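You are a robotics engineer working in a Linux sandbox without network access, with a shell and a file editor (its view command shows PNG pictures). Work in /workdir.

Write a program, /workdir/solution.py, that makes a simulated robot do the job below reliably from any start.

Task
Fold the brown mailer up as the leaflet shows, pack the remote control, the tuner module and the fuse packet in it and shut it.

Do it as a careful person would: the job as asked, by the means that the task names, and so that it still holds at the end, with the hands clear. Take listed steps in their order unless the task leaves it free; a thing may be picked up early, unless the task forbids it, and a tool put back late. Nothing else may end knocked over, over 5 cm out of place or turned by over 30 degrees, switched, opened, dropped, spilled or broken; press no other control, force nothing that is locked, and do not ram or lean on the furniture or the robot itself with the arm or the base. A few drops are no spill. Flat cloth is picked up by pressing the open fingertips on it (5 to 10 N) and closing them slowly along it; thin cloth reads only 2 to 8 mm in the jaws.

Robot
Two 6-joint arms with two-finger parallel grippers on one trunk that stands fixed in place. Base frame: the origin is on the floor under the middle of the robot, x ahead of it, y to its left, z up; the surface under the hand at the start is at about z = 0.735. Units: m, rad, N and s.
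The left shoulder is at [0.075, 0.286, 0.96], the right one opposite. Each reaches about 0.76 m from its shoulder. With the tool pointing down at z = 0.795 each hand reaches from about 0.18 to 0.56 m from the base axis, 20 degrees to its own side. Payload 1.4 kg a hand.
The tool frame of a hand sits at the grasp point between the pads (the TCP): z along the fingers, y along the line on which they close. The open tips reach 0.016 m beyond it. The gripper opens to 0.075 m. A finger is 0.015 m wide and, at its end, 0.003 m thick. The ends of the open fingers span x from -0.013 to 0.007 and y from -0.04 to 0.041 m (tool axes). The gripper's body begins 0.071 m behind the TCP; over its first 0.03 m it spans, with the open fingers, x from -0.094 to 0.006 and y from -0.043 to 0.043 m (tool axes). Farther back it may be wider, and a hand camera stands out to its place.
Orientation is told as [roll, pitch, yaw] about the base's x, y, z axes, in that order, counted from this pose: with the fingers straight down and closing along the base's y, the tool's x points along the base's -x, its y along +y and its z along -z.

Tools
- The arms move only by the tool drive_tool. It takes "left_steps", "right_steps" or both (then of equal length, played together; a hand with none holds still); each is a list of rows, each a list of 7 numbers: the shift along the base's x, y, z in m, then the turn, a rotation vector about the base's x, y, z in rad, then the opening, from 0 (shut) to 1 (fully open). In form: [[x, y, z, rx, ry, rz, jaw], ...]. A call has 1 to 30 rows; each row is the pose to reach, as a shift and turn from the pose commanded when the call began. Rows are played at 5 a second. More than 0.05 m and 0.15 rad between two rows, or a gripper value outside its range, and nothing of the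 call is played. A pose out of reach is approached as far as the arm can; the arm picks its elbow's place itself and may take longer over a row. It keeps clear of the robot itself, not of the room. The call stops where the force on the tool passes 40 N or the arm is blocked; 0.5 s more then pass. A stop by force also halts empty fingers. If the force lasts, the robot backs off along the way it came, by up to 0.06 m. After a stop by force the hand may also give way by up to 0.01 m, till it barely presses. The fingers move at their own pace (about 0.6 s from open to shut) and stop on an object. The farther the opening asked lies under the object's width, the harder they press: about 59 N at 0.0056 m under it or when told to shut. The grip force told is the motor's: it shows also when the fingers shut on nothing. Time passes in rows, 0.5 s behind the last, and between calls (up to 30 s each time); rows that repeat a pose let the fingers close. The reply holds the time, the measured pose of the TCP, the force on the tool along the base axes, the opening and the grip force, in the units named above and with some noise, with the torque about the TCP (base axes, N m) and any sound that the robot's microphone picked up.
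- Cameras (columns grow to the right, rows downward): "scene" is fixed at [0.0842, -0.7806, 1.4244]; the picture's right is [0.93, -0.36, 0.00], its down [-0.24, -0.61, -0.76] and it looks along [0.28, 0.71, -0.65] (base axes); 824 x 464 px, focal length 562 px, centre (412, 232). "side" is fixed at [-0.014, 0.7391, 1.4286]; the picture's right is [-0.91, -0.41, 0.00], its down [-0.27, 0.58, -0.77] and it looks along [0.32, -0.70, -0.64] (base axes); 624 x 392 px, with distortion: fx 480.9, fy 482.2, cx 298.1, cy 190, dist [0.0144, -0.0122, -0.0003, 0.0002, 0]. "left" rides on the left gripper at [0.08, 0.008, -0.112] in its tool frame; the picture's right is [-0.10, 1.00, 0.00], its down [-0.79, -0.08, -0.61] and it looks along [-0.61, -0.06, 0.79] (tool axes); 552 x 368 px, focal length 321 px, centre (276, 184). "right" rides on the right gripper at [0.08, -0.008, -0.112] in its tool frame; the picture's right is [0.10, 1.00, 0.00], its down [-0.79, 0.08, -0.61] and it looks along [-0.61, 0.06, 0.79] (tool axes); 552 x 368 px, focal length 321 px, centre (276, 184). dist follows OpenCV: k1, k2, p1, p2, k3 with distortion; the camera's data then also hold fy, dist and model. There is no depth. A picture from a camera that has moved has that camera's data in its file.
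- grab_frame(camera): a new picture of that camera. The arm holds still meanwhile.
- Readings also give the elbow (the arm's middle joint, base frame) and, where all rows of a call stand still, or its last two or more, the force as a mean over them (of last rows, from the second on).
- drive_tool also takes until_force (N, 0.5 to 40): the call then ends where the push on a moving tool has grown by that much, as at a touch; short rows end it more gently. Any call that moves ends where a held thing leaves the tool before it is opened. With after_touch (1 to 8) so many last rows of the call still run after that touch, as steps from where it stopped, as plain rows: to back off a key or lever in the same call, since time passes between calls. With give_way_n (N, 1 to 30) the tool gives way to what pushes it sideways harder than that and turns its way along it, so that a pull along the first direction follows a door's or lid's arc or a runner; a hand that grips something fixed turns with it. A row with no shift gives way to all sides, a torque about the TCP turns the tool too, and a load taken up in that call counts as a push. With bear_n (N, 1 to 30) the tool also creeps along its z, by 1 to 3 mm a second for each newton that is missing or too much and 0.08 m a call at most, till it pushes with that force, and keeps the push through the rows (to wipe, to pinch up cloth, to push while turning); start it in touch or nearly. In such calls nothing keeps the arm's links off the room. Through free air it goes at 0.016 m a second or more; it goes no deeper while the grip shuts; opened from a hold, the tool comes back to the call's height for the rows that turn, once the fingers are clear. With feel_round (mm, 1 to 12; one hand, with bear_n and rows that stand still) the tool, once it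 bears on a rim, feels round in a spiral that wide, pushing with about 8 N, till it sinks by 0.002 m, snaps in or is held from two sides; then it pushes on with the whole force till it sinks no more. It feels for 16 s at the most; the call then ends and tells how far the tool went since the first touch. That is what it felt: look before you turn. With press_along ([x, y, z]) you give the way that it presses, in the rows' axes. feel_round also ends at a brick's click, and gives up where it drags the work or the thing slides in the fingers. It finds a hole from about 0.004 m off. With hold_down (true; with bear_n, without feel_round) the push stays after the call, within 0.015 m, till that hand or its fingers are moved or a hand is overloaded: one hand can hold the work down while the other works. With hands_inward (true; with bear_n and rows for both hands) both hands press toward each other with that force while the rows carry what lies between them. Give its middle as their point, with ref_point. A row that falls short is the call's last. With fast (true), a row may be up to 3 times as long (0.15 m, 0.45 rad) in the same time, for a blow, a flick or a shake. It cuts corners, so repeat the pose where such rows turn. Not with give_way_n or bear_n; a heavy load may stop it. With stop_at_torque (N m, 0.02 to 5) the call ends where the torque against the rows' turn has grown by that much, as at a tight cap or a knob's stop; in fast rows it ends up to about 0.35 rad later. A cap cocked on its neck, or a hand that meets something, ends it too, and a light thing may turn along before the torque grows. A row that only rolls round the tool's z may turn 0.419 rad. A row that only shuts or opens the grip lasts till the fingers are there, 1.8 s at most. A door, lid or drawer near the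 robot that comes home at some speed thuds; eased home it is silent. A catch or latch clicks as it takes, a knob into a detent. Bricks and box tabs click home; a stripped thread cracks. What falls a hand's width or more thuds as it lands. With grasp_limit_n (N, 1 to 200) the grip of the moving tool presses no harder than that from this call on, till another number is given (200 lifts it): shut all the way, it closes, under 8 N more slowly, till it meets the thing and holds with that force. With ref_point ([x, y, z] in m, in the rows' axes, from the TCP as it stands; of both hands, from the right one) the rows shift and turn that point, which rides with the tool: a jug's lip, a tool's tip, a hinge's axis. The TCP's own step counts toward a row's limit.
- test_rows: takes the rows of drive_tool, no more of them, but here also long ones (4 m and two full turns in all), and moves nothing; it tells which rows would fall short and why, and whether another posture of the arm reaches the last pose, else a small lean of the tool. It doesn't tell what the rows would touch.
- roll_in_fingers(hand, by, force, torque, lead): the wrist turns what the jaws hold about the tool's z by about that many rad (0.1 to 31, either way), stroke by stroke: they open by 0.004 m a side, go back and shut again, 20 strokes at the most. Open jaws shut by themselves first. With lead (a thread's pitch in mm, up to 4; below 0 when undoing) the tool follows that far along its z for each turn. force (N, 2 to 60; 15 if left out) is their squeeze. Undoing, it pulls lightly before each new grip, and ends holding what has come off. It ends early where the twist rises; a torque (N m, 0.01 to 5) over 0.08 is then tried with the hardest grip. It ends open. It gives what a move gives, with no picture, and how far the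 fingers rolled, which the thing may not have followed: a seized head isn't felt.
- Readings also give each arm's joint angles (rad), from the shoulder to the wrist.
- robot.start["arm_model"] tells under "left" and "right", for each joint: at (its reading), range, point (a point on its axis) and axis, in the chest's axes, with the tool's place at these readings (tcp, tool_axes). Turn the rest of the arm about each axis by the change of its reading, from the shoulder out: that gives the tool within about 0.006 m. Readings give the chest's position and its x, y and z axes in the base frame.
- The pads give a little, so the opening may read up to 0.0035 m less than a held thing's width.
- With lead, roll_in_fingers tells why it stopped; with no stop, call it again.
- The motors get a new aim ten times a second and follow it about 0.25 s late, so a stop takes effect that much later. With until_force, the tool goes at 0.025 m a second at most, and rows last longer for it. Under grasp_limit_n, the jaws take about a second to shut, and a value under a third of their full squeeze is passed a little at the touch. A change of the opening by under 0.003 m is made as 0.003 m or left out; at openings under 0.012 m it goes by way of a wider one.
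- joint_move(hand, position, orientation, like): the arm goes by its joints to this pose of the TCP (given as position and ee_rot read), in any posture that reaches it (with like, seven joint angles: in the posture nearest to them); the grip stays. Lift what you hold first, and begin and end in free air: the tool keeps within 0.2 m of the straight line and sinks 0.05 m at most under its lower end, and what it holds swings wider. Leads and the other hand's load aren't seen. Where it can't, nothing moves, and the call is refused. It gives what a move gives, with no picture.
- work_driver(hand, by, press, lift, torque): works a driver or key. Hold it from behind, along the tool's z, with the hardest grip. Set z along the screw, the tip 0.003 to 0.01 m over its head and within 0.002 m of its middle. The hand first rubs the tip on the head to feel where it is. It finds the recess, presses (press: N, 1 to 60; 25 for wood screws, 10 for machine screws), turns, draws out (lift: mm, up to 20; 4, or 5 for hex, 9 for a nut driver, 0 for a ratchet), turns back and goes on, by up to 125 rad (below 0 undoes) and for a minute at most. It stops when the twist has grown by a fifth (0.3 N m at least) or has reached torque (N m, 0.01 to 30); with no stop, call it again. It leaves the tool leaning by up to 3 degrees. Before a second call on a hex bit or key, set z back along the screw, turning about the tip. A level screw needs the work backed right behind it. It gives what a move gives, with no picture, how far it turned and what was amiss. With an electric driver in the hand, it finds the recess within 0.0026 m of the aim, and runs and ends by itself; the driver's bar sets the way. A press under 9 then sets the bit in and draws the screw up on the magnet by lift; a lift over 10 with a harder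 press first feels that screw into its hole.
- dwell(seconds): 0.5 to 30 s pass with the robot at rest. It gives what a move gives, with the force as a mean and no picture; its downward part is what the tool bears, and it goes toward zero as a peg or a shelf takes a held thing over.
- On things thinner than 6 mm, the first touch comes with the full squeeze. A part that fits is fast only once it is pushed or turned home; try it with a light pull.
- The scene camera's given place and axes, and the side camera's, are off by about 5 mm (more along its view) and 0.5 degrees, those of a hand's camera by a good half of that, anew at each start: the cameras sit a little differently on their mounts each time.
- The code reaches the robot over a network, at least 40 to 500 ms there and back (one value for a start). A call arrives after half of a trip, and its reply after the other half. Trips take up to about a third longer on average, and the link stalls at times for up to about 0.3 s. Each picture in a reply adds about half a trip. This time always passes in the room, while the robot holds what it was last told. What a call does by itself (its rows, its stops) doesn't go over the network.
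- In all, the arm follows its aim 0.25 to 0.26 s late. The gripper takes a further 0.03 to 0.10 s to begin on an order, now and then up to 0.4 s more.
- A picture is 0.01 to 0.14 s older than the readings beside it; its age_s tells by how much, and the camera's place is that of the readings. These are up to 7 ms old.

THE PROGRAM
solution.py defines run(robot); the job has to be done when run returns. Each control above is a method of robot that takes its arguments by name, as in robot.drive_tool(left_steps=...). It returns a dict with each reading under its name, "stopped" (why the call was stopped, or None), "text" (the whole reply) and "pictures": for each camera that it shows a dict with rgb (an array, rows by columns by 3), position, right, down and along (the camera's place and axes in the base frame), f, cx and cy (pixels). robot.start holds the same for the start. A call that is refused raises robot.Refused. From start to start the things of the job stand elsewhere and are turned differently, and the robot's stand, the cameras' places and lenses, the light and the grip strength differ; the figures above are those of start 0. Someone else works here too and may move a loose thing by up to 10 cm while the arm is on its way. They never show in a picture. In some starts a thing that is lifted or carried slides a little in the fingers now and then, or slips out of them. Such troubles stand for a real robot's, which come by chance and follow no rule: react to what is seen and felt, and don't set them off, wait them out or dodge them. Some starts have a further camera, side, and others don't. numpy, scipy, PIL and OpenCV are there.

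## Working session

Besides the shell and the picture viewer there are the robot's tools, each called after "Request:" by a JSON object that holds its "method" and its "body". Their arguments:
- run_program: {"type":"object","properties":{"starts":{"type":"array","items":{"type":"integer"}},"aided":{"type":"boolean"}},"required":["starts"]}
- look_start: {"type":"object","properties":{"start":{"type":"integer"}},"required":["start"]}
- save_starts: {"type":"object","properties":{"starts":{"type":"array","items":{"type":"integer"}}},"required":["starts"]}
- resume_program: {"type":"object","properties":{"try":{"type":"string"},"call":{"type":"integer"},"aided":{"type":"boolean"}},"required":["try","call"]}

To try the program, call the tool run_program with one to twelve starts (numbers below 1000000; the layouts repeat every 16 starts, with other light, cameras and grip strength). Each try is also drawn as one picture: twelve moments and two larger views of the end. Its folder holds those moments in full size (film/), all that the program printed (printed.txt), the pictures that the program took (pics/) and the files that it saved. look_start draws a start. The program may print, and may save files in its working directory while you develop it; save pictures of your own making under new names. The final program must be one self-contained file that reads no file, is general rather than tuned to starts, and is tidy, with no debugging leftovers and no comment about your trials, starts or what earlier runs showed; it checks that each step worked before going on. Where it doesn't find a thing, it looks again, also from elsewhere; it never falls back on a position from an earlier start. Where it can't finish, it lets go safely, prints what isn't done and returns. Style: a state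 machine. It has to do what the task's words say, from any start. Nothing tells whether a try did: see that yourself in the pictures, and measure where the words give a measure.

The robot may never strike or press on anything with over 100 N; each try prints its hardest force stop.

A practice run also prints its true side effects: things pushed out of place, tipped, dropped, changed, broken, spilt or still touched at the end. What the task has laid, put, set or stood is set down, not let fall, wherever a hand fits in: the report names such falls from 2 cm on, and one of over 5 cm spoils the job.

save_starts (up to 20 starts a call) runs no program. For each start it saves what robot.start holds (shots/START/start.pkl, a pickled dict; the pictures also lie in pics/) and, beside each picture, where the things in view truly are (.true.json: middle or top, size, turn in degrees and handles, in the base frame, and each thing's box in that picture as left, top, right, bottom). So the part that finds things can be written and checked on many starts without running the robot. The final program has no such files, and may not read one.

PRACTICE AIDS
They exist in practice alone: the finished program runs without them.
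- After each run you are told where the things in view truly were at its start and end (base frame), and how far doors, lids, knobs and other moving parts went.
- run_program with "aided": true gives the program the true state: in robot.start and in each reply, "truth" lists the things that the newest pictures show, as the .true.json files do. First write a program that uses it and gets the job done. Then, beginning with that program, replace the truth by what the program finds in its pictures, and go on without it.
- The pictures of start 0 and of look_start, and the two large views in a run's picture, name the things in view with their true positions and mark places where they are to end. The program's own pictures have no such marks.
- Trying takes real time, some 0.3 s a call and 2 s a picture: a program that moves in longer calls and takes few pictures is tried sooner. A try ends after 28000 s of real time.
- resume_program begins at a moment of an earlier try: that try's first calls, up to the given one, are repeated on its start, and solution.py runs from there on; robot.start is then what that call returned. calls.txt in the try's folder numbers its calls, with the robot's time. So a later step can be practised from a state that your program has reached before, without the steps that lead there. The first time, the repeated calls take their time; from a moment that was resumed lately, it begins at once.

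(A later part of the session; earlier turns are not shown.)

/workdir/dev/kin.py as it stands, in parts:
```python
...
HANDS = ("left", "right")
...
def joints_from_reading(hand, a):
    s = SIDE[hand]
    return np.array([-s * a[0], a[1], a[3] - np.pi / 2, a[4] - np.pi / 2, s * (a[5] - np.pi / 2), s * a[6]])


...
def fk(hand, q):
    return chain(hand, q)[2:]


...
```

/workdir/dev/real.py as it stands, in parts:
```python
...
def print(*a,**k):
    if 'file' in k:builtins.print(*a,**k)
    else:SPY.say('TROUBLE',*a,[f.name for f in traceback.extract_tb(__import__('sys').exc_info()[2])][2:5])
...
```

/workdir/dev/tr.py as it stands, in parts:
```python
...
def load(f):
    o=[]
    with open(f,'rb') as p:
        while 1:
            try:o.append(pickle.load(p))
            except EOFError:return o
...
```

```bash
cd /workdir/dev && cat job.py things.py; grep -n "def clearance" -A40 sur.py
```

```text
# ---------------------------------------------------------------- the state machine
STATES = {
    "measure": "finding the mailer",
    "place_blank": "bringing it within reach",
    "crease_sides": "creasing the side flaps",
    "front_up": "raising the front wall",
    "front_ears_in": "turning the front ears in",
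    "first_side": "raising the back wall and locking one side wall",
    "second_side": "locking the other side wall",
    "release": "setting the tray straight",
    "pack": "packing the three things",
    "bend_wings": "bending the lid's wings",
    "bend_flap": "bending the tuck flap",
    "shut": "shutting the lid"}
TRIES = 4


class Job(Folding, Packing, Closing):
    """Each state skips what is done already, checks its own work and names the state that follows."""

    def __init__(self, rig):
        super().__init__(rig)
        self.near, self.far = HANDS
        self.packed = self.reopened = 0

    def measure(self):
        if not self.rig.calibrate():
            raise Trouble("the flat mailer was not seen clearly")
        self.park(HANDS, 0)
        self.see()
        return "place_blank"

    def place_blank(self):
        """A far blank is drawn near till its front edge is clear of the board's, which would stop the finger."""
        x, y, _ = self.rig.pose
        self.near, self.far = HANDS if y > 0 else HANDS[::-1]
        if x < 0.347:
            self.slide(min(0.035, 0.355 - x))
        elif x > 0.398:
            self.slide(min(-0.038, 0.39 - x))
        return "crease_sides"

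    def crease_sides(self):
        for hand, x in ((self.near, 40), (self.far, 58)):
            ear = hand + " back ear"
            if self.angles[ear] < 70 or self.bend(hand) < 18:
                self.hold(OTHER[hand], x, 50)
                self.see()
                if self.angles[ear] < 70:
                    self.back_ear(hand)
                self.pry_side(hand)
                self.park(OTHER[hand])
            if self.angles[ear] < 70 or self.bend(hand) < 18:
                raise Trouble(f"the {hand} side is not creased")
        return "front_up"

    def front_up(self):
        for least in (63, 63, 50):
            if self.angles["front"] > least:
                return "front_ears_in"
            self.hold(self.near, 58, 29, 38, 25)
            self.see()
            self.front_wall(self.far)
            self.overfold_front(self.far)
            self.park(self.near)
        raise Trouble("the front wall does not stay up")

    def front_ears_in(self):
        for hand in (self.near, self.far):
            if self.angles[hand + " front ear"] < 76:
                self.see({"front": 74}, 6)
                self.pinch_front(OTHER[hand])
                self.see({"front": 86}, 4)
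                self.front_ear(hand)
                self.let_go(OTHER[hand], 0.04)
            if self.angles[hand + " front ear"] < 76:
                raise Trouble(f"the {hand} front ear does not stay in")
        return "first_side"

    def first_side(self):
        self.see({"front": 74, "left front ear": 88, "right front ear": 88}, 12)
        for hand in HANDS:
            self.spread_ears(hand)
        self.raise_back()
        self.span(self.far)
        self.let_go(self.near)
        self.see({"front": 88, "back": 88, self.near + " back ear": 80, self.near + " front ear": 88}, 12)
        if min(self.angles["front"], self.angles["back"]) < 80:
            raise Trouble("the long walls are not held upright")
        self.close_side(self.near)
        return "second_side"

    def second_side(self):
        if self.rig.arms[self.near].parked:
            self.go(self.near, Way(at(0, 97, 95), across(4, 34), 0.04, speed=0.25, swing=True), Way(at(14, 94, 28)),
                    self.astride(3, 16))
        self.go(self.near, self.astride(10, 16))
        if not self.rig.arms[self.far].parked:
            self.let_go(self.far)
        self.see({self.far + " front ear": 85, self.far + " back ear": 80})
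        self.close_side(self.far)
        self.fast |= {"front", "back"}
        self.angles.update({"front": 90, "back": 90})
        return "release"

    def release(self):
        """Presses the first side wall fully home, lets go and sets the tray where both hands reach its lid."""
        if not self.rig.arms[self.near].parked:
            self.go(self.near, self.astride(28, 16, 5), self.astride(28, 16, 4), self.astride(3, 16))
            self.go(HANDS, Way(at(14, 94, 22), gap=0.04, rows=3), Way(at(0, 97, 95), across(4, 34)))
        self.park(HANDS)
        self.see()
        self.centre(0.015, 0.1)
        return "pack"

    def pack(self):
        """Packs the next thing on top of those before it."""
        level, name = self.packed, list(THINGS)[self.packed]
        self.centre(0.04, 0.2)
        grasp, laid = self.reach_for(name), False
        if not grasp and self.lay_flat(name):
            grasp = self.reach_for(name)
        if grasp:
            hand, p, R, over_tray = grasp
            self.pick(name, hand, p, R)
            self.carry_in(hand, over_tray)
            laid = self.lay(hand, name, level, over_tray)
        if not laid and not (name in self.carried and self.in_tray(name, level)):
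            raise Trouble(f"the {name} is seen neither in the tray nor within reach")
        self.straighten(name, level)
        self.packed += 1
        return "pack" if self.packed < len(THINGS) else "bend_wings"

    def bend_wings(self):
        if min(self.angles[hand + " wing"] for hand in HANDS) < 35:
            self.crease_wings()
        for hand in (self.near, self.far) * 2:
            if 35 <= self.angles[hand + " wing"] < 85:
                self.flatten_wing(hand)
        if min(self.angles[hand + " wing"] for hand in HANDS) < 80:
            raise Trouble("a wing does not keep its bend")
        return "bend_flap"

    def bend_flap(self):
        for force in (5.5, 6, 6.5):
            if self.angles["flap"] < 48:
                self.crease_flap(self.near, force)
        if self.angles["flap"] < 30:
            raise Trouble("the flap does not keep its bend")
        return "shut"

    def shut(self):
        """Tucks the lid in; one that springs open again is bent upright for another go."""
        if self.angles["lid"] < (35 if self.reopened else 20):
            self.tuck(self.near)
        self.see_lid()
        if self.angles["lid"] <= 72 and self.reopened < 2:
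            self.reopened += 1
            for more in (8, 24):
                if self.angles["lid"] > 14:
                    self.reopen(self.near, min(more + 0.7 * self.angles["lid"], 45))
            return "bend_wings"
        for _ in range(2):
            if 72 < self.angles["lid"] < 88.5:
                self.press_lid(self.near)
        if self.angles["lid"] < 86:
            raise Trouble("the lid does not stay shut")
        if min(self.angles[name] for name in LID) < 45:
            raise Trouble("the flap or a wing has stayed outside")
        return "done"

    def clear(self, aside=0.0):
        """Sets a held thing down, lets go of the mailer and draws both hands back."""
        if self.held:
            self.put_back()
        self.rig.move({hand: [Way(rows=3), Way(gap=max(arm.gap, 0.03), rows=3)] for hand, arm in self.rig.arms.items()})
        self.park(HANDS, 90, aside)
        if not self.fast:
            self.angles.update({"front": min(self.angles["front"], 74), "back": min(self.angles["back"], 44)})

    def work(self, state="measure"):
        """Runs the states, each again after a trouble; gives the state that could not be finished, or "done"."""
        troubles = 0
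        while state != "done" and troubles < TRIES:
            try:
                if troubles:
                    self.clear(at(25 * (troubles - 1), 0, 0))
                    if state != "measure":
                        self.see(dict(self.angles), 12)
                state, troubles = getattr(self, state)(), 0
            except (Trouble, self.rig.robot.Refused) as trouble:
                print(f"{STATES[state]}: {trouble}")
                troubles += 1
        return state


def run(robot):
    job = Job(Rig(robot))
    state = job.work()
    if state != "done":
        try:
            job.clear()
        except (Trouble, robot.Refused) as trouble:
            print("The hands could not be drawn back:", trouble)
        print("Not done:", "; ".join(list(STATES.values())[list(STATES).index(state):]))


# ---------------------------------------------------------------- pictures of the things to pack
THINGS = {"remote control": (0.041, 0.145, 0.013), "tuner module": (0.046, 0.082, 0.016),
          "fuse packet": (0.040, 0.062, 0.016)}
LAYER = 0.016


def extent(name, on_edge=False):
    """The width and length of what is a thing's top, and its height."""
    width, length, height = THINGS[name]
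    return (height, length, width) if on_edge else (width, length, height)


def match_top(views, name, size, centre, reach, cell, yaws, barred=()):
    """The place and yaw where a thing's top stands out best on all four sides, and how well it does."""
    width, length = (int(round(side / 2 / cell)) for side in size[:2])
    band, n = 2 if cell > 0.002 else 3, int(np.hypot(*reach) / cell) + length + 4
    a, b = np.meshgrid(*[cell * np.arange(-n, n + 1)] * 2, indexing="ij")
    step, best = np.sign(np.arange(band, -band - 1, -1))[:, None] / band, (-1, centre, 0.0)
    maps, allowed = [], np.float32((np.abs(a) <= reach[0]) & (np.abs(b) <= reach[1]))
    for spot, radius in barred:
        allowed[np.hypot(centre[0] + a - spot[0], centre[1] + b - spot[1]) < radius] = 0
    for view in views:
        uv = view.project(centre + np.stack([a, b, 0 * a], -1))
        log, tint = view.sample(view.log, uv), view.sample(view.tint, uv) - view.grey
        if name == "fuse packet":
            value, suits = log[..., 2] - np.clip(tint, -0.6, 0.5), tint < -0.35
        else:
            value, suits = log[..., 1] - 2 * np.maximum(np.abs(tint - 0.03) - 0.16, 0), np.abs(tint - 0.05) < 0.25
        maps.append(np.dstack([value, suits, view.sample(view.free, uv)]).astype(np.float32))
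    for yaw in yaws:
        turn, sides, shown = cv2.getRotationMatrix2D((n, n), -np.degrees(yaw), 1), 0, 0
        for image in maps:
            value, suits, free = cv2.split(cv2.warpAffine(image, turn, a.shape))
            free = cv2.erode((free > 0.99).astype(np.float32), np.ones((2 * band + 1,) * 2))
            parts = []
            for axis, kernel, half, size in ((0, step, length, (2 * width - 1, 1)),
                                             (1, step.T, width, (1, 2 * length - 1))):
                drop = cv2.filter2D(value, -1, kernel)
                pair = np.array([cv2.blur(drop / (np.abs(drop) + 0.2) * free, size), cv2.blur(free, size)])
                parts += [np.roll(pair, -s * half, axis + 1) * np.float32([s, 1])[:, None, None] for s in (1, -1)]
            parts.append([cv2.blur(x, (2 * width - 1, 2 * length - 1)) for x in ((1.6 * suits - 0.8) * free, free)])
            sides, shown = sides + np.array(parts)[:, 0], shown + np.array(parts)[:, 1]
        sides = sides / (shown + 0.15)
        score = (sides.mean(0) + sides.min(0)) / 2 + cv2.warpAffine(allowed, turn, a.shape) - 1
        i, j = np.unravel_index(score.argmax(), score.shape)
        if score[i, j] > best[0]:
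            best = (score[i, j], centre + rz(yaw) @ [a[i, j], b[i, j], 0], yaw)
    return best


def find_thing(views, name, size, centre, reach, least=0.37, barred=()):
    """The middle of a thing's top and its yaw, or None; reach is along x and y, barred lists spots with a radius."""
    _, spot, yaw = match_top(views, name, size, centre, reach, 0.003, np.radians(np.arange(0, 180, 7.5)), barred)
    yaws = yaw + np.radians(np.arange(-7.5, 8, 1.5))
    score, spot, yaw = match_top(views, name, size, spot, (0.008, 0.008), 0.001, yaws)
    return (spot, yaw) if score > least else None
42:def clearance(cmd):
43-    B={h:balls(h,cmd[h]) for h in HANDS};o={}
44-    for h,(P,r) in B.items():o[h+'-body']=min((np.hypot(np.maximum(P[:,0]-.14,0),np.maximum(abs(P[:,2]-.825)-.03,0))-r).min(),(np.hypot(P[:,0],P[:,1])-.06-r).min())
45-    (P,r),(Q,t)=B.values();o['arms']=(np.linalg.norm(P[:,None]-Q,axis=2)-r[:,None]-t).min()
46-    return o
47-class Sim:
48-    Refused=KeyError
49-    def __init__(s,n=0,mu=eval(os.environ.get('MU','(.75,.8,.75)')),k=float(os.environ.get('K',.6)),seed=0,click=.05,shift=None):
50-        T=layout(n);s.rng=np.random.default_rng(seed);s.k=k;s.click=click
51-        if shift is not None:
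52-            d=np.array(shift)-T['brown mailer']['centre'][:2]
53-            for t in T.values():
54-                if 'centre' in t:t['centre'][:2]=(t['centre'][:2]+d).tolist()
55-        s.m=m=mujoco.MjModel.from_xml_string(xml(T,mu));s.d=d=mujoco.MjData(m)
56-        s.start=pickle.load(open(f'/workdir/shots/{n%16}/start.pkl','rb'))
57-        s.qa={h:m.joint(h+'0').qposadr[0] for h in HANDS};s.va={h:m.joint(h+'0').dofadr[0] for h in HANDS};s.ua={'left':0,'right':7}
58-        s.cn=list(LONG);s.cq=np.array([m.joint(n).qposadr[0] for n in s.cn]);s.cv=np.array([m.joint(n).dofadr[0] for n in s.cn]);s.latched=set()
59-        s.cj=np.array([m.joint(n).id for n in s.cn]);s.peak=np.full(len(s.cn),.173)
60-        s.My=np.array([k*np.ptp(PANELS[n][3]@PANELS[n][2])*(2.9 if 'top' in n else 2.4) for n in s.cn]);m.dof_damping[s.cv]=.02*s.My
61-        s.cmd={};s.gap={};s.fr={h:1+.12*s.rng.standard_normal(6) for h in HANDS};s.frames=[];s.every=0;s.touch=set();s.views=[(-125,35,.55)];s.sound=''
62-        for h in HANDS:s.put(h,joints_from_reading(h,s.start[h+'_joint angles']),.075)
63-        s.hist=[];s.wait(.2);s.start.update(s.reply())
64-    def put(s,h,q,g):
65-        s.d.qpos[s.qa[h]:s.qa[h]+8]=[*q,g/2,g/2];s.d.ctrl[s.ua[h]:s.ua[h]+7]=[*q,g/2];s.cmd[h]=q;s.gap[h]=g;s.hist=[]
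66-    def setbox(s,ang,rest=None,pose=None):
67-        for n,a in ang.items():
68-            i=s.cq[s.cn.index(n)];s.d.qpos[i]=np.radians(a);s.m.qpos_spring[i]=np.radians((rest or {}).get(n,a));s.peak[s.cn.index(n)]=.173+s.m.qpos_spring[i]/.55
69-        if pose is not None:s.d.qpos[:7]=[pose[0],pose[1],.746,np.cos(pose[2]/2),0,0,np.sin(pose[2]/2)]
70-    def q(s,h):return s.d.qpos[s.qa[h]:s.qa[h]+6].copy()
71-    def tick(s):
72-        m,d=s.m,s.d;s.hist=(s.hist+[(dict(s.cmd),dict(s.gap))])[-8:];c,g=s.hist[0]
73-        for h in HANDS:
74-            u=s.ua[h];d.ctrl[u:u+6]=c[h];d.ctrl[u+6]+=np.clip((g[h]/2 if g[h]>1e-4 else -.002)-d.ctrl[u+6],-.00125,.00125);v=s.va[h]
75-            load=abs(d.actuator_force[u:u+6]+d.qfrc_gravcomp[v:v+6])
76-            m.dof_frictionloss[v:v+6]=(np.array([.73,.9,.9,.25,.2,.2])+np.array([0,.17,.17,0,0,0])*load)*s.fr[h]
77-        q=d.qpos[s.cq];r=m.qpos_spring[s.cq];o=q-r;s.peak=np.maximum(s.peak,abs(q));m.jnt_stiffness[s.cj]=s.My*np.interp(s.peak,[.3,1.2],[1,float(os.environ.get('SOFT',.42))])/(.09+.48*s.peak)
78-        m.qpos_spring[s.cq]=r+np.sign(o)*(np.maximum(abs(o)-.09-.48*abs(q),0)+.004*np.maximum(np.minimum(abs(o),.09+.48*abs(q))-.116-.333*abs(q),0))
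79-        for h in HANDS:
80-            i=[s.cn.index(h+x) for x in(' outer',' top',' inner')];a=q[i];y=.098+.071*np.cos(a[0])+.007*np.cos(a[:2].sum())+.069*np.cos(a.sum())
81-            if a.sum()>4.3 and y>.088 and a[1]>1.3 and h not in s.latched:s.latched.add(h);s.sound+=' a click'
82-            if h in s.latched:m.qpos_spring[s.cq[i]]=np.pi/2;m.jnt_stiffness[s.cj[i]]=2.;m.dof_damping[s.cv[i]]=.02;m.dof_armature[s.cv[i]]=3e-4
```

```bash
cd /workdir/dev && cat lg.sh; cat tr.py | head -40; echo; cat dbg.py; tail -30 ../runs/046_start336/calls.txt | cut -c1-260
```

```text
# lg.sh RUN [lines] [pattern]: compact logs of all starts of a run
for d in /workdir/runs/$(echo $1 | sed 's/s/_start/; s/^[0-9]*$/&*/'); do echo "-- $(basename $d)"; sed -E 's/\(the readings.*//; s/; the commanded pose is now the measured one//; s/stopped in //; s/the force on the tool passed its limit at//; s/the held thing left the tool/left/' $d/log.txt | grep -v '==' | grep -vE '^[0-9]+ [a-z_]+ \([^)]*\) $' | grep -E "${3:-.}" | tail -n ${2:-99} | cut -c1-220; done
import pickle,glob,sys,numpy as np
from kin import *
np.set_printoptions(precision=0,suppress=True,linewidth=200)
def load(f):
    o=[]
    with open(f,'rb') as p:
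        while 1:
            try:o.append(pickle.load(p))
            except EOFError:return o
def calls(d):
    cmd={};q={}
    for n,k,r in load(d+'/log.pkl'):
        if n in('note','grab_frame','test_rows'):continue
        new={h:joints_from_reading(h,r[h+'_joint angles']) for h in HANDS}
        if n=='joint_move': cmd[k['hand']]=(np.array(k['position']),Rot.from_euler('xyz',k['orientation']).as_matrix()@DOWN)
        if n=='drive_tool':
            for h in HANDS:
                if h+'_steps' in k:
                    p0,R0=cmd[h];P=[(p0+s[:3],rexp(s[3:6])@R0) for s in k[h+'_steps']]
                    bad=r['stopped'] or 'out of reach' in r['text']
                    if not bad: yield h,q[h],np.array([ik(h,*cmd[h])]+[ik(h,*x) for x in P]),new[h],r
                    cmd[h]=fk(h,new[h]) if bad else P[-1]
        q=new
if __name__=='__main__':
  for d in sys.argv[1:]:
    for h,q0,C,q1,r in calls(d):
        pts,ax,p,R=chain(h,q1)
        print('%3.0f'%r['t'],h[0],'cmd-q',(C[-1]-q1)*1e3,'last',(C[-1]-C[-2])*1e3,'moved',(q1-q0)*1e3,'g',gravity_torque(pts,ax,R)[1:5]*10,'z%.0f'%((p[2]-.761)*1e3),np.array(r['left_contact_force']),np.array(r['left_position'])*1e3)



import pickle,time
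SHORT={'front wall':'front','back wall':'back','lid':'lid','tuck flap':'flap'}
for h in HANDS: SHORT.update({h+' front ear':h+' front ear',h+' back ear':h+' back ear',h+' lid wing':h+' wing',h+' outer wall':h+' outer',h+' wall top':h+' top',h+' inner wall':h+' inner'})
class Spy:
    """Development wrapper: logs every call with the truth."""
    verbose=False
    def __init__(s,robot,f=None):
        s._r=robot;s.start=robot.start;s.Refused=robot.Refused;s.f=f or open('log.txt','w');s.p=None if f else open('log.pkl','wb');s.T={};s.t=0;s.n=0;s._see(robot.start);s.shown={}
        s._d('start',{},robot.start)
    def _d(s,*x):
        if s.p: pickle.dump(x,s.p);s.p.flush()
    def _see(s,r):
        s.fresh={SHORT.get(t['name'].replace('brown mailer ',''),t['name']):t for t in r.get('truth',[])};s.T.update(s.fresh);s.t=r.get('t',s.t)
    def __getattr__(s,n):
        def f(**k):
            s.n+=1;r=getattr(s._r,n)(**k);s._see(r);s._d(n,k,r)
            if n not in('grab_frame','test_rows'):
                ex=[l for l in r['text'].split('\n') if not l.startswith(('t:','left_','right_','chest','stop')) and 'allow a turn' not in l]
                if s.verbose: s.say('   ',s.angles(),*[h[0]+mm(np.array(r[h+'_contact_force'])/1e3)+'%.0f'%(r[h+'_finger_gap']*1e3) for h in HANDS])
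                if ex or r['stopped']: s.say('!',r['stopped'] or '',*ex)
            return r
        return f
    def say(s,*a): print('%.0f'%s.t,*a,file=s.f,flush=True)
    def dump(s,tag,x): s._d('note',tag,x)
    def angles(s):
        o=[]
        for k,t in s.T.items():
            if 'now' in t and abs(t['now']-s.shown.get(k,0))>2.5: s.shown[k]=t['now'];o.append((''.join(w[0] for w in k.split()) if ' ' in k else k)+'=%.0f'%t['now'])
        return ' '.join(o)
    def pose(s): b=s.T['brown mailer'];return np.array([*b['centre'][:2],np.radians((b['yaw']+180)%180-90)])
def mm(v): return '('+','.join('%.0f'%(x*1e3) for x in v)+')'
def note(g,tag):
    r=g.robot;p=r.pose();b=r.T['brown mailer']
    r.say(tag,*[h[0]+mm(g.at(h)[0]-g.at(h,True)[0])+'F()' for h in HANDS],mm([*p[:2],b['centre'][2]-.747]),'%.0f'%np.degrees(p[2]),r.angles())
285 514.4 s grab_frame
286 516.8 s drive_tool
287 516.9 s grab_frame
288 517.0 s grab_frame
289 517.1 s grab_frame
290 517.2 s grab_frame
291 520.0 s drive_tool
292 520.1 s grab_frame
293 520.2 s grab_frame
294 520.4 s grab_frame
295 520.5 s grab_frame
296 523.2 s drive_tool
297 523.2 s grab_frame
298 523.4 s grab_frame
299 523.5 s grab_frame
300 523.6 s grab_frame
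301 526.8 s drive_tool
302 526.9 s grab_frame
303 527.0 s grab_frame
304 527.1 s grab_frame
305 527.2 s grab_frame
306 531.4 s drive_tool
307 532.9 s drive_tool
308 535.4 s drive_tool
309 535.4 s grab_frame
310 535.6 s grab_frame
311 535.7 s grab_frame
312 535.8 s grab_frame
313 536.0 s grab_frame
314 537.7 s drive_tool
```

```bash
cd /workdir/dev && sed -n 1,42p sur.py | cut -c1-260 | tail -14; cat dp.py; cat dry.py
```

```text
        E.append(f'<joint joint1="{h}f1" joint2="{h}f-1" solref=".004 1"/>')
        def body(i,pos,ax,m,com,geo):return f'<body name="{h} link{i}" pos="{pos}" gravcomp="1"><inertial pos="{com}" mass="{m}" diaginertia=".002 .002 .002"/><joint name="{h}{i}" axis="{ax}" armature="{.032 if i<3 else .002}" solreffriction=".004 1" solimpfri
        B+=body(0,f'.06 {.3*SIDE[h]} .96','0 0 1',.2,'0 0 0',[])+body(1,'.02 0 0','0 1 0',1.47,'0 0 .132',['type="capsule" group="3" fromto="0 0 0 0 0 .264" size=".035"'])+body(2,'0 0 .264','0 1 0',.98,'.12 0 .03',['type="capsule" group="3" fromto=".04 0 .06 .
        B+=f'<body name="{h} palm" pos="-.044 0 -.1663" quat="0 0 1 0"><geom type="box" pos="-.044 0 -.086" size=".05 .044 .015" {ct}/><body name="{h} camera"><geom type="box" pos=".09 0 -.125" euler="0 -.66 0" size=".015 .015 .015" {ct}/><geom type="capsule" 
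        U+=[f'<position joint="{h}{i}" kp="{80 if i<3 else 10}" kv="{5 if i<3 else 1.5}"/>' for i in range(6)]+[f'<position joint="{h}f1" kp="40000" forcerange="-50 100"/>']
    for n,(w,l,m,col) in ITEMS.items():
        t=T[n];B+=f'<body name="{n}" pos="{S(t["centre"])}" euler="0 0 {np.radians(t["yaw"])}"><freejoint name="{n}"/><geom type="box" size="{w/2} {l/2} .008" mass="{m}" friction=".6" rgba="{col} 1"/></body>'
    return f'''<mujoco><compiler angle="radian"/><option timestep=".002" integrator="implicitfast" cone="elliptic" impratio="20" noslip_iterations="0"><flag multiccd="enable"/></option><default><geom solref=".005 1" solimp=".99 .999 .0005"/></default><asset>{"
<geom type="box" pos="{c[0]+.08} {c[1]} .726" size=".235 .43 .02" friction="{mu[2]}" rgba=".45 .45 .45 1"/><geom type="box" pos="{c[0]+.3} 0 .7145" size=".456 .8 .02" rgba=".5 .4 .3 1"/>{B}</worldbody><contact>{"".join(X)}</contact><equality>{"".join(E)}</equa
BALLS=np.array([(.092,0,-.128,.03),(0,.04,.005,.012),(0,-.04,.005,.012),(-.044,0,-.12,.04)]+[(x,y,-.06,.018) for x in(-.004,-.028,-.05) for y in(-.056,.056)]+[(x,y,-.086,.02) for x in(-.005,-.044,-.083) for y in(-.034,0,.034)])
def balls(h,q):
    pts,ax,p,R=chain(h,q)
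    return np.vstack([BALLS[:,:3]@R.T+p,pts[4],pts[4]+.07*ax[4],pts[3],.7*pts[3]+.3*pts[2]]),np.append(BALLS[:,3],[.04,.038,.045,.045])
def clearance(cmd):
"""dp.py N [SEED]: kinematic dry run of the packing with things moved by up to 10 cm; OLD=1 leaves out the detours."""
exec(open('cl.py').read())
import inspect,collections,builtins
E=pickle.load(open('/tmp/errors.pkl','rb'));M=np.array([-1,1,1,1,-1,-1,1,-1,1]+[1]*6);rng=np.random.default_rng(int(sys.argv[2]) if len(sys.argv)>2 else 0)
pool=[e['left'] for e in E]+[e['right']*M for e in E];bad=collections.defaultdict(list);SH=float(os.environ.get('SH',.1))
def where():return next(f.function for f in inspect.stack(0) if f.filename in('ops','job') and f.function!='travel')
def tag():return '%d%s%s'%(n,name[0],mm(T[name]['centre'][:2]+shift[:2]-[0,g.pose[1]]))
class G(Rig):
    def resync(s,h):s.arms[h].unsure=False
    def views(s,*a):return []
    def look(s,c):return None
    def play(s,plan,moving):
        w=where()
        for k,(h,a) in enumerate(s.arms.items()):
            a.command=a.q=a.aim;a.gap_read=a.gap
            if a in moving and s.begun:
                r=min(j.room(h,x[:6],x[6]) for x in plan[:,k])
                if r<0 and w!='lay' and s.at(h)[0][1]>.05:bad[w,'tray'].append(tag()+'%.0f'%(r*1e3))
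        if s.begun:
            for k in {k for row in plan[::3] for k,v in clearance(dict(zip(HANDS,row[:,:6]))).items() if v<0}:bad[w,k.split('-')[-1]].append(tag())
class J(Job):
    def see(s,*a):pass
    def feels(s,*a):return True
    def in_tray(s,*a):return None
    def locate(s,v,name,c,reach,**k):
        t=T[name];m=s.moved=s.moved or np.ndim(reach)==0
        if len(k.get('barred',()))<2 and not k.get('on_edge'):return np.array([*t['centre'][:2],BOARD_Z+.002])+shift*m,np.radians(t['yaw']+90+turn*m)
    if os.environ.get('OLD'):
        def travel(s,h,p,R,gap=None,speed=.25):s.go(h,Way(p,R,gap,speed=speed,swing=True))
N=0
for n in range(16):
  T=layout(n)
  for k in range(int(sys.argv[1])):
    for i,name in enumerate(THINGS):
        g=G(Fake);g.begun=False;Fake.Refused=KeyError;j=J(g);j.fast={'back'};j.packed=i;j.moved=False;g.pose=np.array([.4,np.clip(T['brown mailer']['centre'][1],-.02,.02),0])+rng.standard_normal(3)*[.007,.007,.025]
        g.board=BOARD+g.pose;a=rng.uniform(0,6.28);shift=np.array([np.cos(a),np.sin(a),0])*rng.uniform(.4,1)*SH;turn=rng.uniform(-15,15)
        for h,a in g.arms.items():a.errors=pool[rng.integers(20)]*(M if h=='right' else 1)
        j.park(HANDS,0);g.begun=True;N+=1
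        try:j.pack()
        except Trouble as e:bad['T',str(e)[-25:] if 'not reach' not in str(e) else 'reach '+[f.name for f in __import__('traceback').extract_tb(e.__traceback__) if f.filename=='ops'][-1]].append(tag()+str(e)[-21:]*('not reach' in str(e)))
print(N,'picks')
for k,v in sorted(bad.items()):print(k,len(v),*v[:10])
"""dry.py [N]: kinematic dry run of all layouts with N samples of arm errors: reach troubles, joint limits, clearance."""
exec(open('cl.py').read())
import inspect,collections
E=pickle.load(open('/tmp/errors.pkl','rb'));M=np.array([-1,1,1,1,-1,-1,1,-1,1]+[1]*6);rng=np.random.default_rng(int(sys.argv[2]) if len(sys.argv)>2 else 0)
pool=[e['left'] for e in E]+[e['right']*M for e in E];bad=collections.defaultdict(list)
def where():return next(f.function for f in inspect.stack(0) if f.filename in('ops','job') )
class G(Rig):
    def resync(s,h):s.arms[h].unsure=False
    def views(s,*a):return []
    def look(s,c):return None
    def play(s,plan,moving):
        w=where()
        for k,(h,a) in enumerate(s.arms.items()):
            a.command=a.q=a.aim;a.gap_read=a.gap
            if a in moving:
                m=np.minimum(plan[:,k,:6]-Q_LOW,Q_HIGH-plan[:,k,:6]).min(0)
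                if m.min()<.0125:bad[w,'limit J%d'%(m.argmin()+1)].append(n)
        if w!='park' or s.begun:
          for row in plan[::3]:
            for k,v in clearance(dict(zip(HANDS,row[:,:6]))).items():
                if v<0:bad[w,k.split('-')[-1]].append(n)
        s.begun=True;s.heard='click'
class J(Job):
    def see(s,bent=(),*a):
        s.angles.update(bent)
        if 'front' in bent and bent['front']<30:s.angles['front']+=bent['front']>9 and 8
    def see_lid(s):s.angles.update(dict(zip(LID,(90,90,90,90) if s.reopened else (50,55,92,92))))
    def check_card(s,h):pass
    def feels(s,*a):return True
    def in_tray(s,*a):return None
    def locate(s,v,name,*a,**k):t=T[name];return np.array([*t['centre'][:2],BOARD_Z+.002])+shift[name],np.radians(t['yaw']+90)
TRIES=1
def print(*a):
    import traceback;bad[[f.name for f in traceback.extract_tb(sys.exc_info()[2]) if f.filename in('ops','job')][-1],a[0].split(': ')[1]+str(np.round(g.pose,3))].append(n)
for n in range(16):
  T=layout(n)
  for k in range(int(sys.argv[1])):
    g=G(Fake);g.begun=False;Fake.Refused=KeyError;j=J(g);g.pose=np.array([*T['brown mailer']['centre'][:2],0])+rng.standard_normal(3)*[.007,.007,.015]
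    g.board=BOARD+g.pose;shift={t:np.append(rng.uniform(-.05,.05,2),0)*float(os.environ.get('SH',0)) for t in THINGS}
    for h,a in g.arms.items():a.errors=pool[rng.integers(20)]*(M if h=='right' else 1)
    j.park(HANDS,0);j.work('place_blank')
import builtins
for k,v in sorted(bad.items()):builtins.print(k,dict(collections.Counter(v)))
```

```bash
cd /workdir/dev && sh lg.sh 046s336 14; cat ../runs/046_start336/printed.txt | tail -8 | cut -c1-300; cat > /tmp/a336.py <<'E'
from tr import *
L=load('../runs/046_start336/log.pkl')
np.set_printoptions(precision=3,suppress=True,linewidth=200)
D=[x for x in L if x[0] in('drive_tool','joint_move')]
for n,k,r in D[-3:]:
    print(n,r['t'],r['stopped'],[l for l in r['text'].split('\n') if not l.startswith(('t:','left_','right_','chest'))])
    for h in HANDS:
        q=joints_from_reading(h,r[h+'_joint angles']);print(h,q,np.array(r[h+'_position']))
        if h+'_steps' in k: print(np.array(k[h+'_steps']))
E
PYTHONPATH=$PYTHONPATH:. python3 /tmp/a336.py
```

```text
-- 046_start336
514 find tune 0.56 None
517 find tune 0.56 None
520 find tune 0.56 None
523 find tune 0.56 None
527 find tune 0.56 (-430,306)-90 at(-252,17)
535 !  left hand out of reach, approached as far as the arm can: row 9 (row 9: the arm would meet the robot's body; short by 0.023 m and 0.105 rad)
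535 find tune 0.11 None
535 find tune 0.13 None
538 !  left hand out of reach, approached as far as the arm can: row 5 (row 5: the arm would meet the robot's body; short by 0.013 m and 0.0 rad)
538 TROUBLE packing the three things: row 1 steps farther than a row can; nothing moved ['pack', 'reach_for', 'withdraw']
538 TROUBLE packing the three things: row 1 steps farther than a row can; nothing moved ['move', 'play', 'f']
538 TROUBLE packing the three things: row 1 steps farther than a row can; nothing moved ['move', 'play', 'f']
538 TROUBLE packing the three things: row 1 steps farther than a row can; nothing moved ['move', 'play', 'f']
538 END pack
drive_tool 532.9 None ["left joints allow a turn about the tool's z of: [0.698, -3.491]"]
left [-0.328  0.094  0.511 -0.812  0.281 -1.255] [0.384 0.281 0.913]
[[ 0.03  -0.011 -0.004 -0.016 -0.053  0.005  1.   ]
 [ 0.06  -0.023 -0.01  -0.033 -0.105  0.011  1.   ]
 [ 0.088 -0.038 -0.03  -0.031 -0.095  0.008  1.   ]
 [ 0.115 -0.052 -0.05  -0.029 -0.084  0.006  1.   ]
 [ 0.11  -0.05  -0.052 -0.018 -0.054 -0.001  1.   ]]
right [-0.026 -0.119  0.56  -0.704  0.648  1.292] [ 0.346 -0.241  0.944]
drive_tool 535.4 None ["left hand out of reach, approached as far as the arm can: row 9 (row 9: the arm would meet the robot's body; short by 0.023 m and 0.105 rad)", "left joints allow a turn about the tool's z of: [0.0, -3.142]"]
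left [-0.529  0.384  0.604 -0.506 -0.067 -0.995] [0.22  0.236 0.83 ]
[[ 0.     0.     0.    -0.     0.     0.     1.   ]
 [ 0.     0.     0.    -0.     0.     0.     1.   ]
 [-0.027 -0.007 -0.023 -0.028  0.126  0.002  1.   ]
 [-0.057 -0.013 -0.041 -0.05   0.253  0.013  1.   ]
 [-0.085 -0.022 -0.06  -0.06   0.384  0.028  1.   ]
 [-0.116 -0.03  -0.075 -0.06   0.513  0.052  1.   ]
 [-0.147 -0.035 -0.084 -0.048  0.641  0.086  1.   ]
 [-0.178 -0.039 -0.089 -0.025  0.767  0.129  1.   ]
 [-0.208 -0.041 -0.089  0.01   0.887  0.18   1.   ]
 [-0.185 -0.067 -0.09   0.001  0.843  0.166  1.   ]
 [-0.178 -0.088 -0.089  0.001  0.84   0.166  1.   ]
 [-0.173 -0.11  -0.089  0.001  0.837  0.167  1.   ]
 [-0.169 -0.133 -0.09   0.001  0.836  0.167  1.   ]
 [-0.168 -0.156 -0.09   0.002  0.835  0.168  1.   ]
 [-0.17  -0.178 -0.09   0.003  0.836  0.168  1.   ]
 [-0.173 -0.201 -0.091  0.005  0.837  0.169  1.   ]
 [-0.178 -0.223 -0.092  0.007  0.839  0.169  1.   ]
 [-0.186 -0.244 -0.093  0.01   0.842  0.17   1.   ]
 [-0.195 -0.265 -0.094  0.014  0.846  0.17   1.   ]
 [-0.207 -0.284 -0.094  0.018  0.85   0.17   1.   ]
 [-0.204 -0.285 -0.097  0.01   0.841  0.146  1.   ]]
right [-0.028 -0.119  0.558 -0.704  0.648  1.292] [ 0.346 -0.241  0.944]
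drive_tool 537.7 None ["left hand out of reach, approached as far as the arm can: row 5 (row 5: the arm would meet the robot's body; short by 0.013 m and 0.0 rad)", "left joints allow a turn about the tool's z of: [1.396, 0.0]"]
left [-0.955  0.754 -0.117 -0.192 -0.313 -0.641] [0.211 0.042 0.853]
[[ 0.014 -0.041  0.006 -0.007  0.004  0.004  1.   ]
 [ 0.02  -0.083  0.011 -0.012  0.012  0.008  1.   ]
 [ 0.018 -0.126  0.016 -0.014  0.024  0.011  1.   ]
 [ 0.009 -0.169  0.022 -0.013  0.039  0.013  1.   ]
 [-0.007 -0.209  0.026 -0.008  0.058  0.014  1.   ]
 [-0.031 -0.245  0.031  0.001  0.079  0.015  1.   ]
 [-0.029 -0.249  0.045 -0.02   0.067  0.014  1.   ]
 [-0.012 -0.223  0.029 -0.047  0.022 -0.032  1.   ]
 [-0.012 -0.2    0.028 -0.041  0.023 -0.033  1.   ]
 [-0.012 -0.177  0.028 -0.035  0.023 -0.034  1.   ]
 [-0.011 -0.154  0.028 -0.03   0.023 -0.035  1.   ]
 [-0.011 -0.131  0.027 -0.026  0.024 -0.037  1.   ]
 [-0.01  -0.108  0.027 -0.021  0.024 -0.039  1.   ]
 [-0.01  -0.086  0.027 -0.016  0.024 -0.041  1.   ]
 [-0.009 -0.063  0.027 -0.01   0.024 -0.043  1.   ]
 [-0.009 -0.04   0.027 -0.005  0.024 -0.045  1.   ]
 [-0.008 -0.017  0.027  0.001  0.024 -0.047  1.   ]
 [-0.007  0.006  0.027  0.007  0.025 -0.05   1.   ]
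 [ 0.007 -0.004  0.026 -0.1    0.001 -0.028  1.   ]
 [ 0.023 -0.013  0.027 -0.206 -0.032 -0.013  1.   ]
 [ 0.049 -0.012  0.032 -0.32  -0.104 -0.004  1.   ]
 [ 0.077 -0.006  0.039 -0.423 -0.193 -0.005  1.   ]
 [ 0.105  0.003  0.049 -0.51  -0.295 -0.015  1.   ]
 [ 0.133  0.017  0.063 -0.581 -0.41  -0.034  1.   ]
 [ 0.16   0.035  0.08  -0.633 -0.534 -0.064  1.   ]
 [ 0.184  0.056  0.101 -0.665 -0.664 -0.103  1.   ]
 [ 0.178  0.06   0.099 -0.641 -0.644 -0.059  1.   ]
 [ 0.178  0.06   0.099 -0.641 -0.644 -0.059  1.   ]]
right [-0.028 -0.117  0.557 -0.704  0.648  1.292] [ 0.347 -0.241  0.945]
```

```bash
cd /workdir/runs && grep -H "out of reach" 03[3-9]*/log.txt 04*/log.txt | cut -c1-230; ls -d 03[3-9]*/log.txt 04*/log.txt | wc -l
```

```text
045_start19/log.txt:99 !  right hand out of reach, approached as far as the arm can: row 9 (row 9: the arm would meet the robot's body; short by 0.02 m and 0.052 rad) the right forearm leant on something, up to 31 N
045_start19/log.txt:100 !  right hand out of reach, approached as far as the arm can: row 1 (row 1: the arm would meet the robot's body; short by 0.031 m and 0.017 rad) the right forearm leant on something, up to 30 N
045_start8/log.txt:33 !  left hand out of reach, approached as far as the arm can: row 27 (row 27: the arm would meet the robot's body; short by 0.006 m and 0.087 rad)
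045_start8/log.txt:34 !  left hand out of reach, approached as far as the arm can: row 1 (row 1: the arm would meet the robot's body; short by 0.003 m and 0.122 rad)
045_start8/log.txt:35 !  left hand out of reach, approached as far as the arm can: row 1 (row 1: the arm would meet the robot's body; short by 0.014 m and 0.122 rad)
046_start336/log.txt:535 !  left hand out of reach, approached as far as the arm can: row 9 (row 9: the arm would meet the robot's body; short by 0.023 m and 0.105 rad)
046_start336/log.txt:538 !  left hand out of reach, approached as far as the arm can: row 5 (row 5: the arm would meet the robot's body; short by 0.013 m and 0.0 rad)
89
```

```bash
cd /workdir/dev && sh lg.sh 046s312 40 | tail -32; sh lg.sh 046s337 24
```

```text
211 front_ear (357,8,0) lfe=95
218 front_ears_in (357,6,1) front=71
225 front_ears_in (356,7,1) front=86
239 front_ear (356,7,1) rfe=93
245 first_side (354,8,1) lfe=75 front=76
275 raise_back (407,-1,2) rbe=89 lbe=86 back=88
288 first_side (407,-2,2) rfe=89 front=91 lbe=78
302 lift_side (408,-1,2) front=88 ?front+5
311 ! row 7 (left hand): left
323 !  heard: click, click
333 second_side (407,-2,2) rfe=77 lfe=90 lo=90 lt=90 li=90 lbe=90
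347 lift_side (408,-2,2) ro=3 ri=18
357 ! row 7 (right hand): left
363 ! row 22 (right hand): left
376 !  heard: click, click
389 release (409,0,2) rfe=90 rt=89 ro=90 ri=90
389 find remo 0.56 (1,-5)0 at(8,386)
396 find remo 0.11 (-3,2)-2 at(4,393)
420 find remo 0.07 (-3,-1)2 at(4,-1)
420 find tune 0.56 (-3,5)1 at(166,-275)
431 find tune 0.11 (-3,3)1 at(166,-277)
436 TROUBLE packing the three things: the tuner module is not squarely in the jaws ['pack', 'pick', 'check_held']
453 find tune 0.56 (-3,5)-0 at(216,-274)
464 find tune 0.11 (-4,1)-0 at(215,-278)
470 TROUBLE packing the three things: the tuner module is not squarely in the jaws ['pack', 'pick', 'check_held']
487 find tune 0.56 (-3,4)-0 at(216,-272)
498 find tune 0.11 (-4,0)-0 at(215,-276)
504 TROUBLE packing the three things: the tuner module is not squarely in the jaws ['pack', 'pick', 'check_held']
521 find tune 0.56 (-3,4)-0 at(216,-273)
533 find tune 0.11 (-4,0)-0 at(215,-277)
538 TROUBLE packing the three things: the tuner module is not squarely in the jaws ['pack', 'pick', 'check_held']
538 END pack
-- 046_start337
587 find remo 0.56 (-1,-4)2 at(-4,304)
597 find remo 0.11 (-2,-1)0 at(-5,307)
626 find remo 0.07 (-1,-5)0 at(6,-4)
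626 find tune 0.56 None
632 find tune 0.56 None
636 find tune 0.56 None
641 find tune 0.56 None
641 TROUBLE packing the three things: the right hand does not reach [ 0.357 -0.54   0.936] ['pack', 'reach_for', 'search']
653 find tune 0.56 None
658 find tune 0.56 None
662 find tune 0.56 None
666 find tune 0.56 None
666 TROUBLE packing the three things: the right hand does not reach [ 0.356 -0.54   0.936] ['pack', 'reach_for', 'search']
678 find tune 0.56 None
683 find tune 0.56 None
687 find tune 0.56 None
691 find tune 0.56 None
691 TROUBLE packing the three things: the right hand does not reach [ 0.356 -0.54   0.936] ['pack', 'reach_for', 'search']
704 find tune 0.56 None
709 find tune 0.56 None
713 find tune 0.56 None
718 find tune 0.56 None
718 TROUBLE packing the three things: the right hand does not reach [ 0.356 -0.54   0.936] ['pack', 'reach_for', 'search']
718 END pack
```

```bash
cd /workdir/dev && cat > /tmp/a312.py <<'E'
from tr import *
L=load('../runs/046_start312/log.pkl')
np.set_printoptions(precision=3,suppress=True,linewidth=200)
last=None
for n,k,r in L:
    if n=='note':
        if k in('errors','cal'):print(k,r)
        continue
    for t in r.get('truth',[]):
        if t['name']=='tuner module':
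            c=np.append(t['centre'],t['yaw']/1000)
            if last is None or abs(c-last).max()>.0015:print(r.get('t'),n,c,t.get('size'));last=c
    if n=='drive_tool' and 420<r['t']<472:
        h='right';q=joints_from_reading(h,r[h+'_joint angles']);p,R=fk(h,q)
        print('   ',r['t'],len(k.get('right_steps',[])),'q',q,'p',p,'y',R[:,1],'z',R[:,2],'gap %.1f'%(r[h+'_finger_gap']*1e3),r[h+'_gripper_force'],r[h+'_contact_force'])
print({k for n,k,r in L if n=='note'})
E
PYTHONPATH=$PYTHONPATH:. python3 /tmp/a312.py; cat runner.py
```

```text
0.0 start [ 0.575 -0.282  0.754  0.179] [0.046, 0.092, 0.016]
    423.4 0 q [-0.04   0.073  0.366 -0.573  0.644  1.34 ] p [ 0.37  -0.247  0.941] y [-0.975  0.222  0.006] z [ 0.13   0.595 -0.793] gap 75.1 0.1 [-2.2, -0.3, 0.1]
    424.6 3 q [-0.208  0.253  0.302 -0.546  0.672  1.557] p [ 0.39  -0.299  0.906] y [-0.976  0.217  0.018] z [ 0.121  0.61  -0.783] gap 75.1 0.1 [-1.3, 0.1, -1.3]
    430.7 27 q [ 0.009  0.946 -0.546 -0.445 -0.078 -1.593] p [ 0.555 -0.265  0.831] y [ 0.999 -0.013  0.046] z [ 0.045 -0.078 -0.996] gap 75.1 0.0 [-0.4, 0.0, 0.3]
432.7 drive_tool [ 0.627 -0.281  0.754  0.179] [0.046, 0.092, 0.016]
    432.7 6 q [-0.019  1.058 -0.644 -0.487 -0.075 -1.559] p [ 0.576 -0.278  0.803] y [ 0.997 -0.007  0.072] z [ 0.071 -0.076 -0.995] gap 75.1 0.0 [-4.6, 0.5, -0.4]
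    436.2 13 q [-0.019  1.07  -0.611 -0.531 -0.071 -1.559] p [ 0.575 -0.278  0.79 ] y [ 0.997 -0.007  0.071] z [ 0.07  -0.072 -0.995] gap 38.9 0.0 [1.2, -0.1, -0.8]
    442.9 30 q [-0.094  0.298  0.185 -0.419  0.461  1.71 ] p [ 0.395 -0.296  0.909] y [-1.    -0.031  0.002] z [-0.016  0.448 -0.894] gap 38.9 0.0 [1.8, -0.4, 0.5]
    443.7 1 q [-0.094  0.297  0.185 -0.424  0.461  1.703] p [ 0.396 -0.297  0.91 ] y [-1.    -0.024 -0.001] z [-0.01   0.448 -0.894] gap 38.9 0.0 [1.3, -0.2, -0.2]
    445.9 8 q [-0.045  0.058  0.389 -0.562  0.658  1.368] p [ 0.363 -0.246  0.94 ] y [-0.979  0.204  0.01 ] z [ 0.118  0.607 -0.786] gap 74.8 0.0 [2.3, -0.7, 0.8]
    447.9 7 q [-0.045  0.058  0.389 -0.564  0.658  1.368] p [ 0.363 -0.246  0.94 ] y [-0.979  0.204  0.008] z [ 0.119  0.607 -0.786] gap 74.8 0.0 [1.4, -0.1, 0.4]
    450.6 10 q [-0.044  0.07   0.389 -0.564  0.648  1.361] p [ 0.362 -0.247  0.936] y [-0.978  0.209  0.023] z [ 0.11   0.599 -0.793] gap 74.8 0.0 [1.6, -0.5, 0.6]
    456.7 0 q [-0.044  0.072  0.391 -0.564  0.648  1.363] p [ 0.362 -0.247  0.935] y [-0.978  0.208  0.026] z [ 0.107  0.599 -0.793] gap 74.8 0.0 [-0.4, 0.2, 0.6]
    457.9 3 q [-0.211  0.26   0.291 -0.531  0.677  1.578] p [ 0.391 -0.299  0.907] y [-0.979  0.204  0.016] z [ 0.116  0.616 -0.779] gap 74.8 0.0 [-2.7, 1.0, 0.4]
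    464.4 29 q [ 0.021  0.941 -0.475 -0.712 -0.085 -1.625] p [ 0.6   -0.259  0.823] y [ 0.968 -0.034  0.247] z [ 0.244 -0.08  -0.966] gap 74.8 0.1 [3.6, -0.8, -0.8]
    466.4 6 q [-0.017  1.089 -0.681 -0.651 -0.077 -1.587] p [ 0.622 -0.279  0.804] y [ 0.97  -0.033  0.241] z [ 0.238 -0.081 -0.968] gap 74.8 0.1 [-3.8, 0.2, 0.2]
    469.9 13 q [-0.019  1.11  -0.66  -0.693 -0.073 -1.581] p [ 0.622 -0.279  0.789] y [ 0.97  -0.029  0.241] z [ 0.238 -0.078 -0.968] gap 38.9 0.0 [-0.5, 0.9, -1.3]
{'see', 'find', 'state'}
import traceback,base64
def run(robot):
    names=list(STEPS)
    if STATE:
        r=Spy(robot);g=Rig.__new__(Rig);g.robot=r;j=J(g);A,G,JJ,r.T,r.n=pickle.loads(base64.b64decode(STATE));g.__dict__.update(G);j.__dict__.update(JJ);g.arms={}
        for h in HANDS:g.arms[h]=Arm.__new__(Arm);g.arms[h].__dict__.update({'wanted':A[h]['command'],'unsure':False,**A[h]})
    else:
        r,g,j,key=begin(robot);j.key=key;j.park(HANDS,0)
    def save(n):r.dump('state',(n,r.n,base64.b64encode(pickle.dumps(({h:a.__dict__ for h,a in g.arms.items()},{k:v for k,v in g.__dict__.items() if k not in('robot','arms')},{k:v for k,v in j.__dict__.items() if k not in('rig','go')},r.T,r.n))).decode()))
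    exec(PRE)
    try:
        for i in range(names.index(FIRST),names.index(LAST)+1):
            save(names[i]);r.say('==',names[i],r.n)
            exec(STEPS[names[i]],dict(globals(),r=r,g=g,j=j,H=getattr(j,'H',0),W=getattr(j,'W',0)))
        save('after '+LAST);r.say('== end',r.n)
    except Exception as e:
        r.say('TROUBLE',repr(e),[f.name for f in traceback.extract_tb(e.__traceback__)][2:]);j.see()
```

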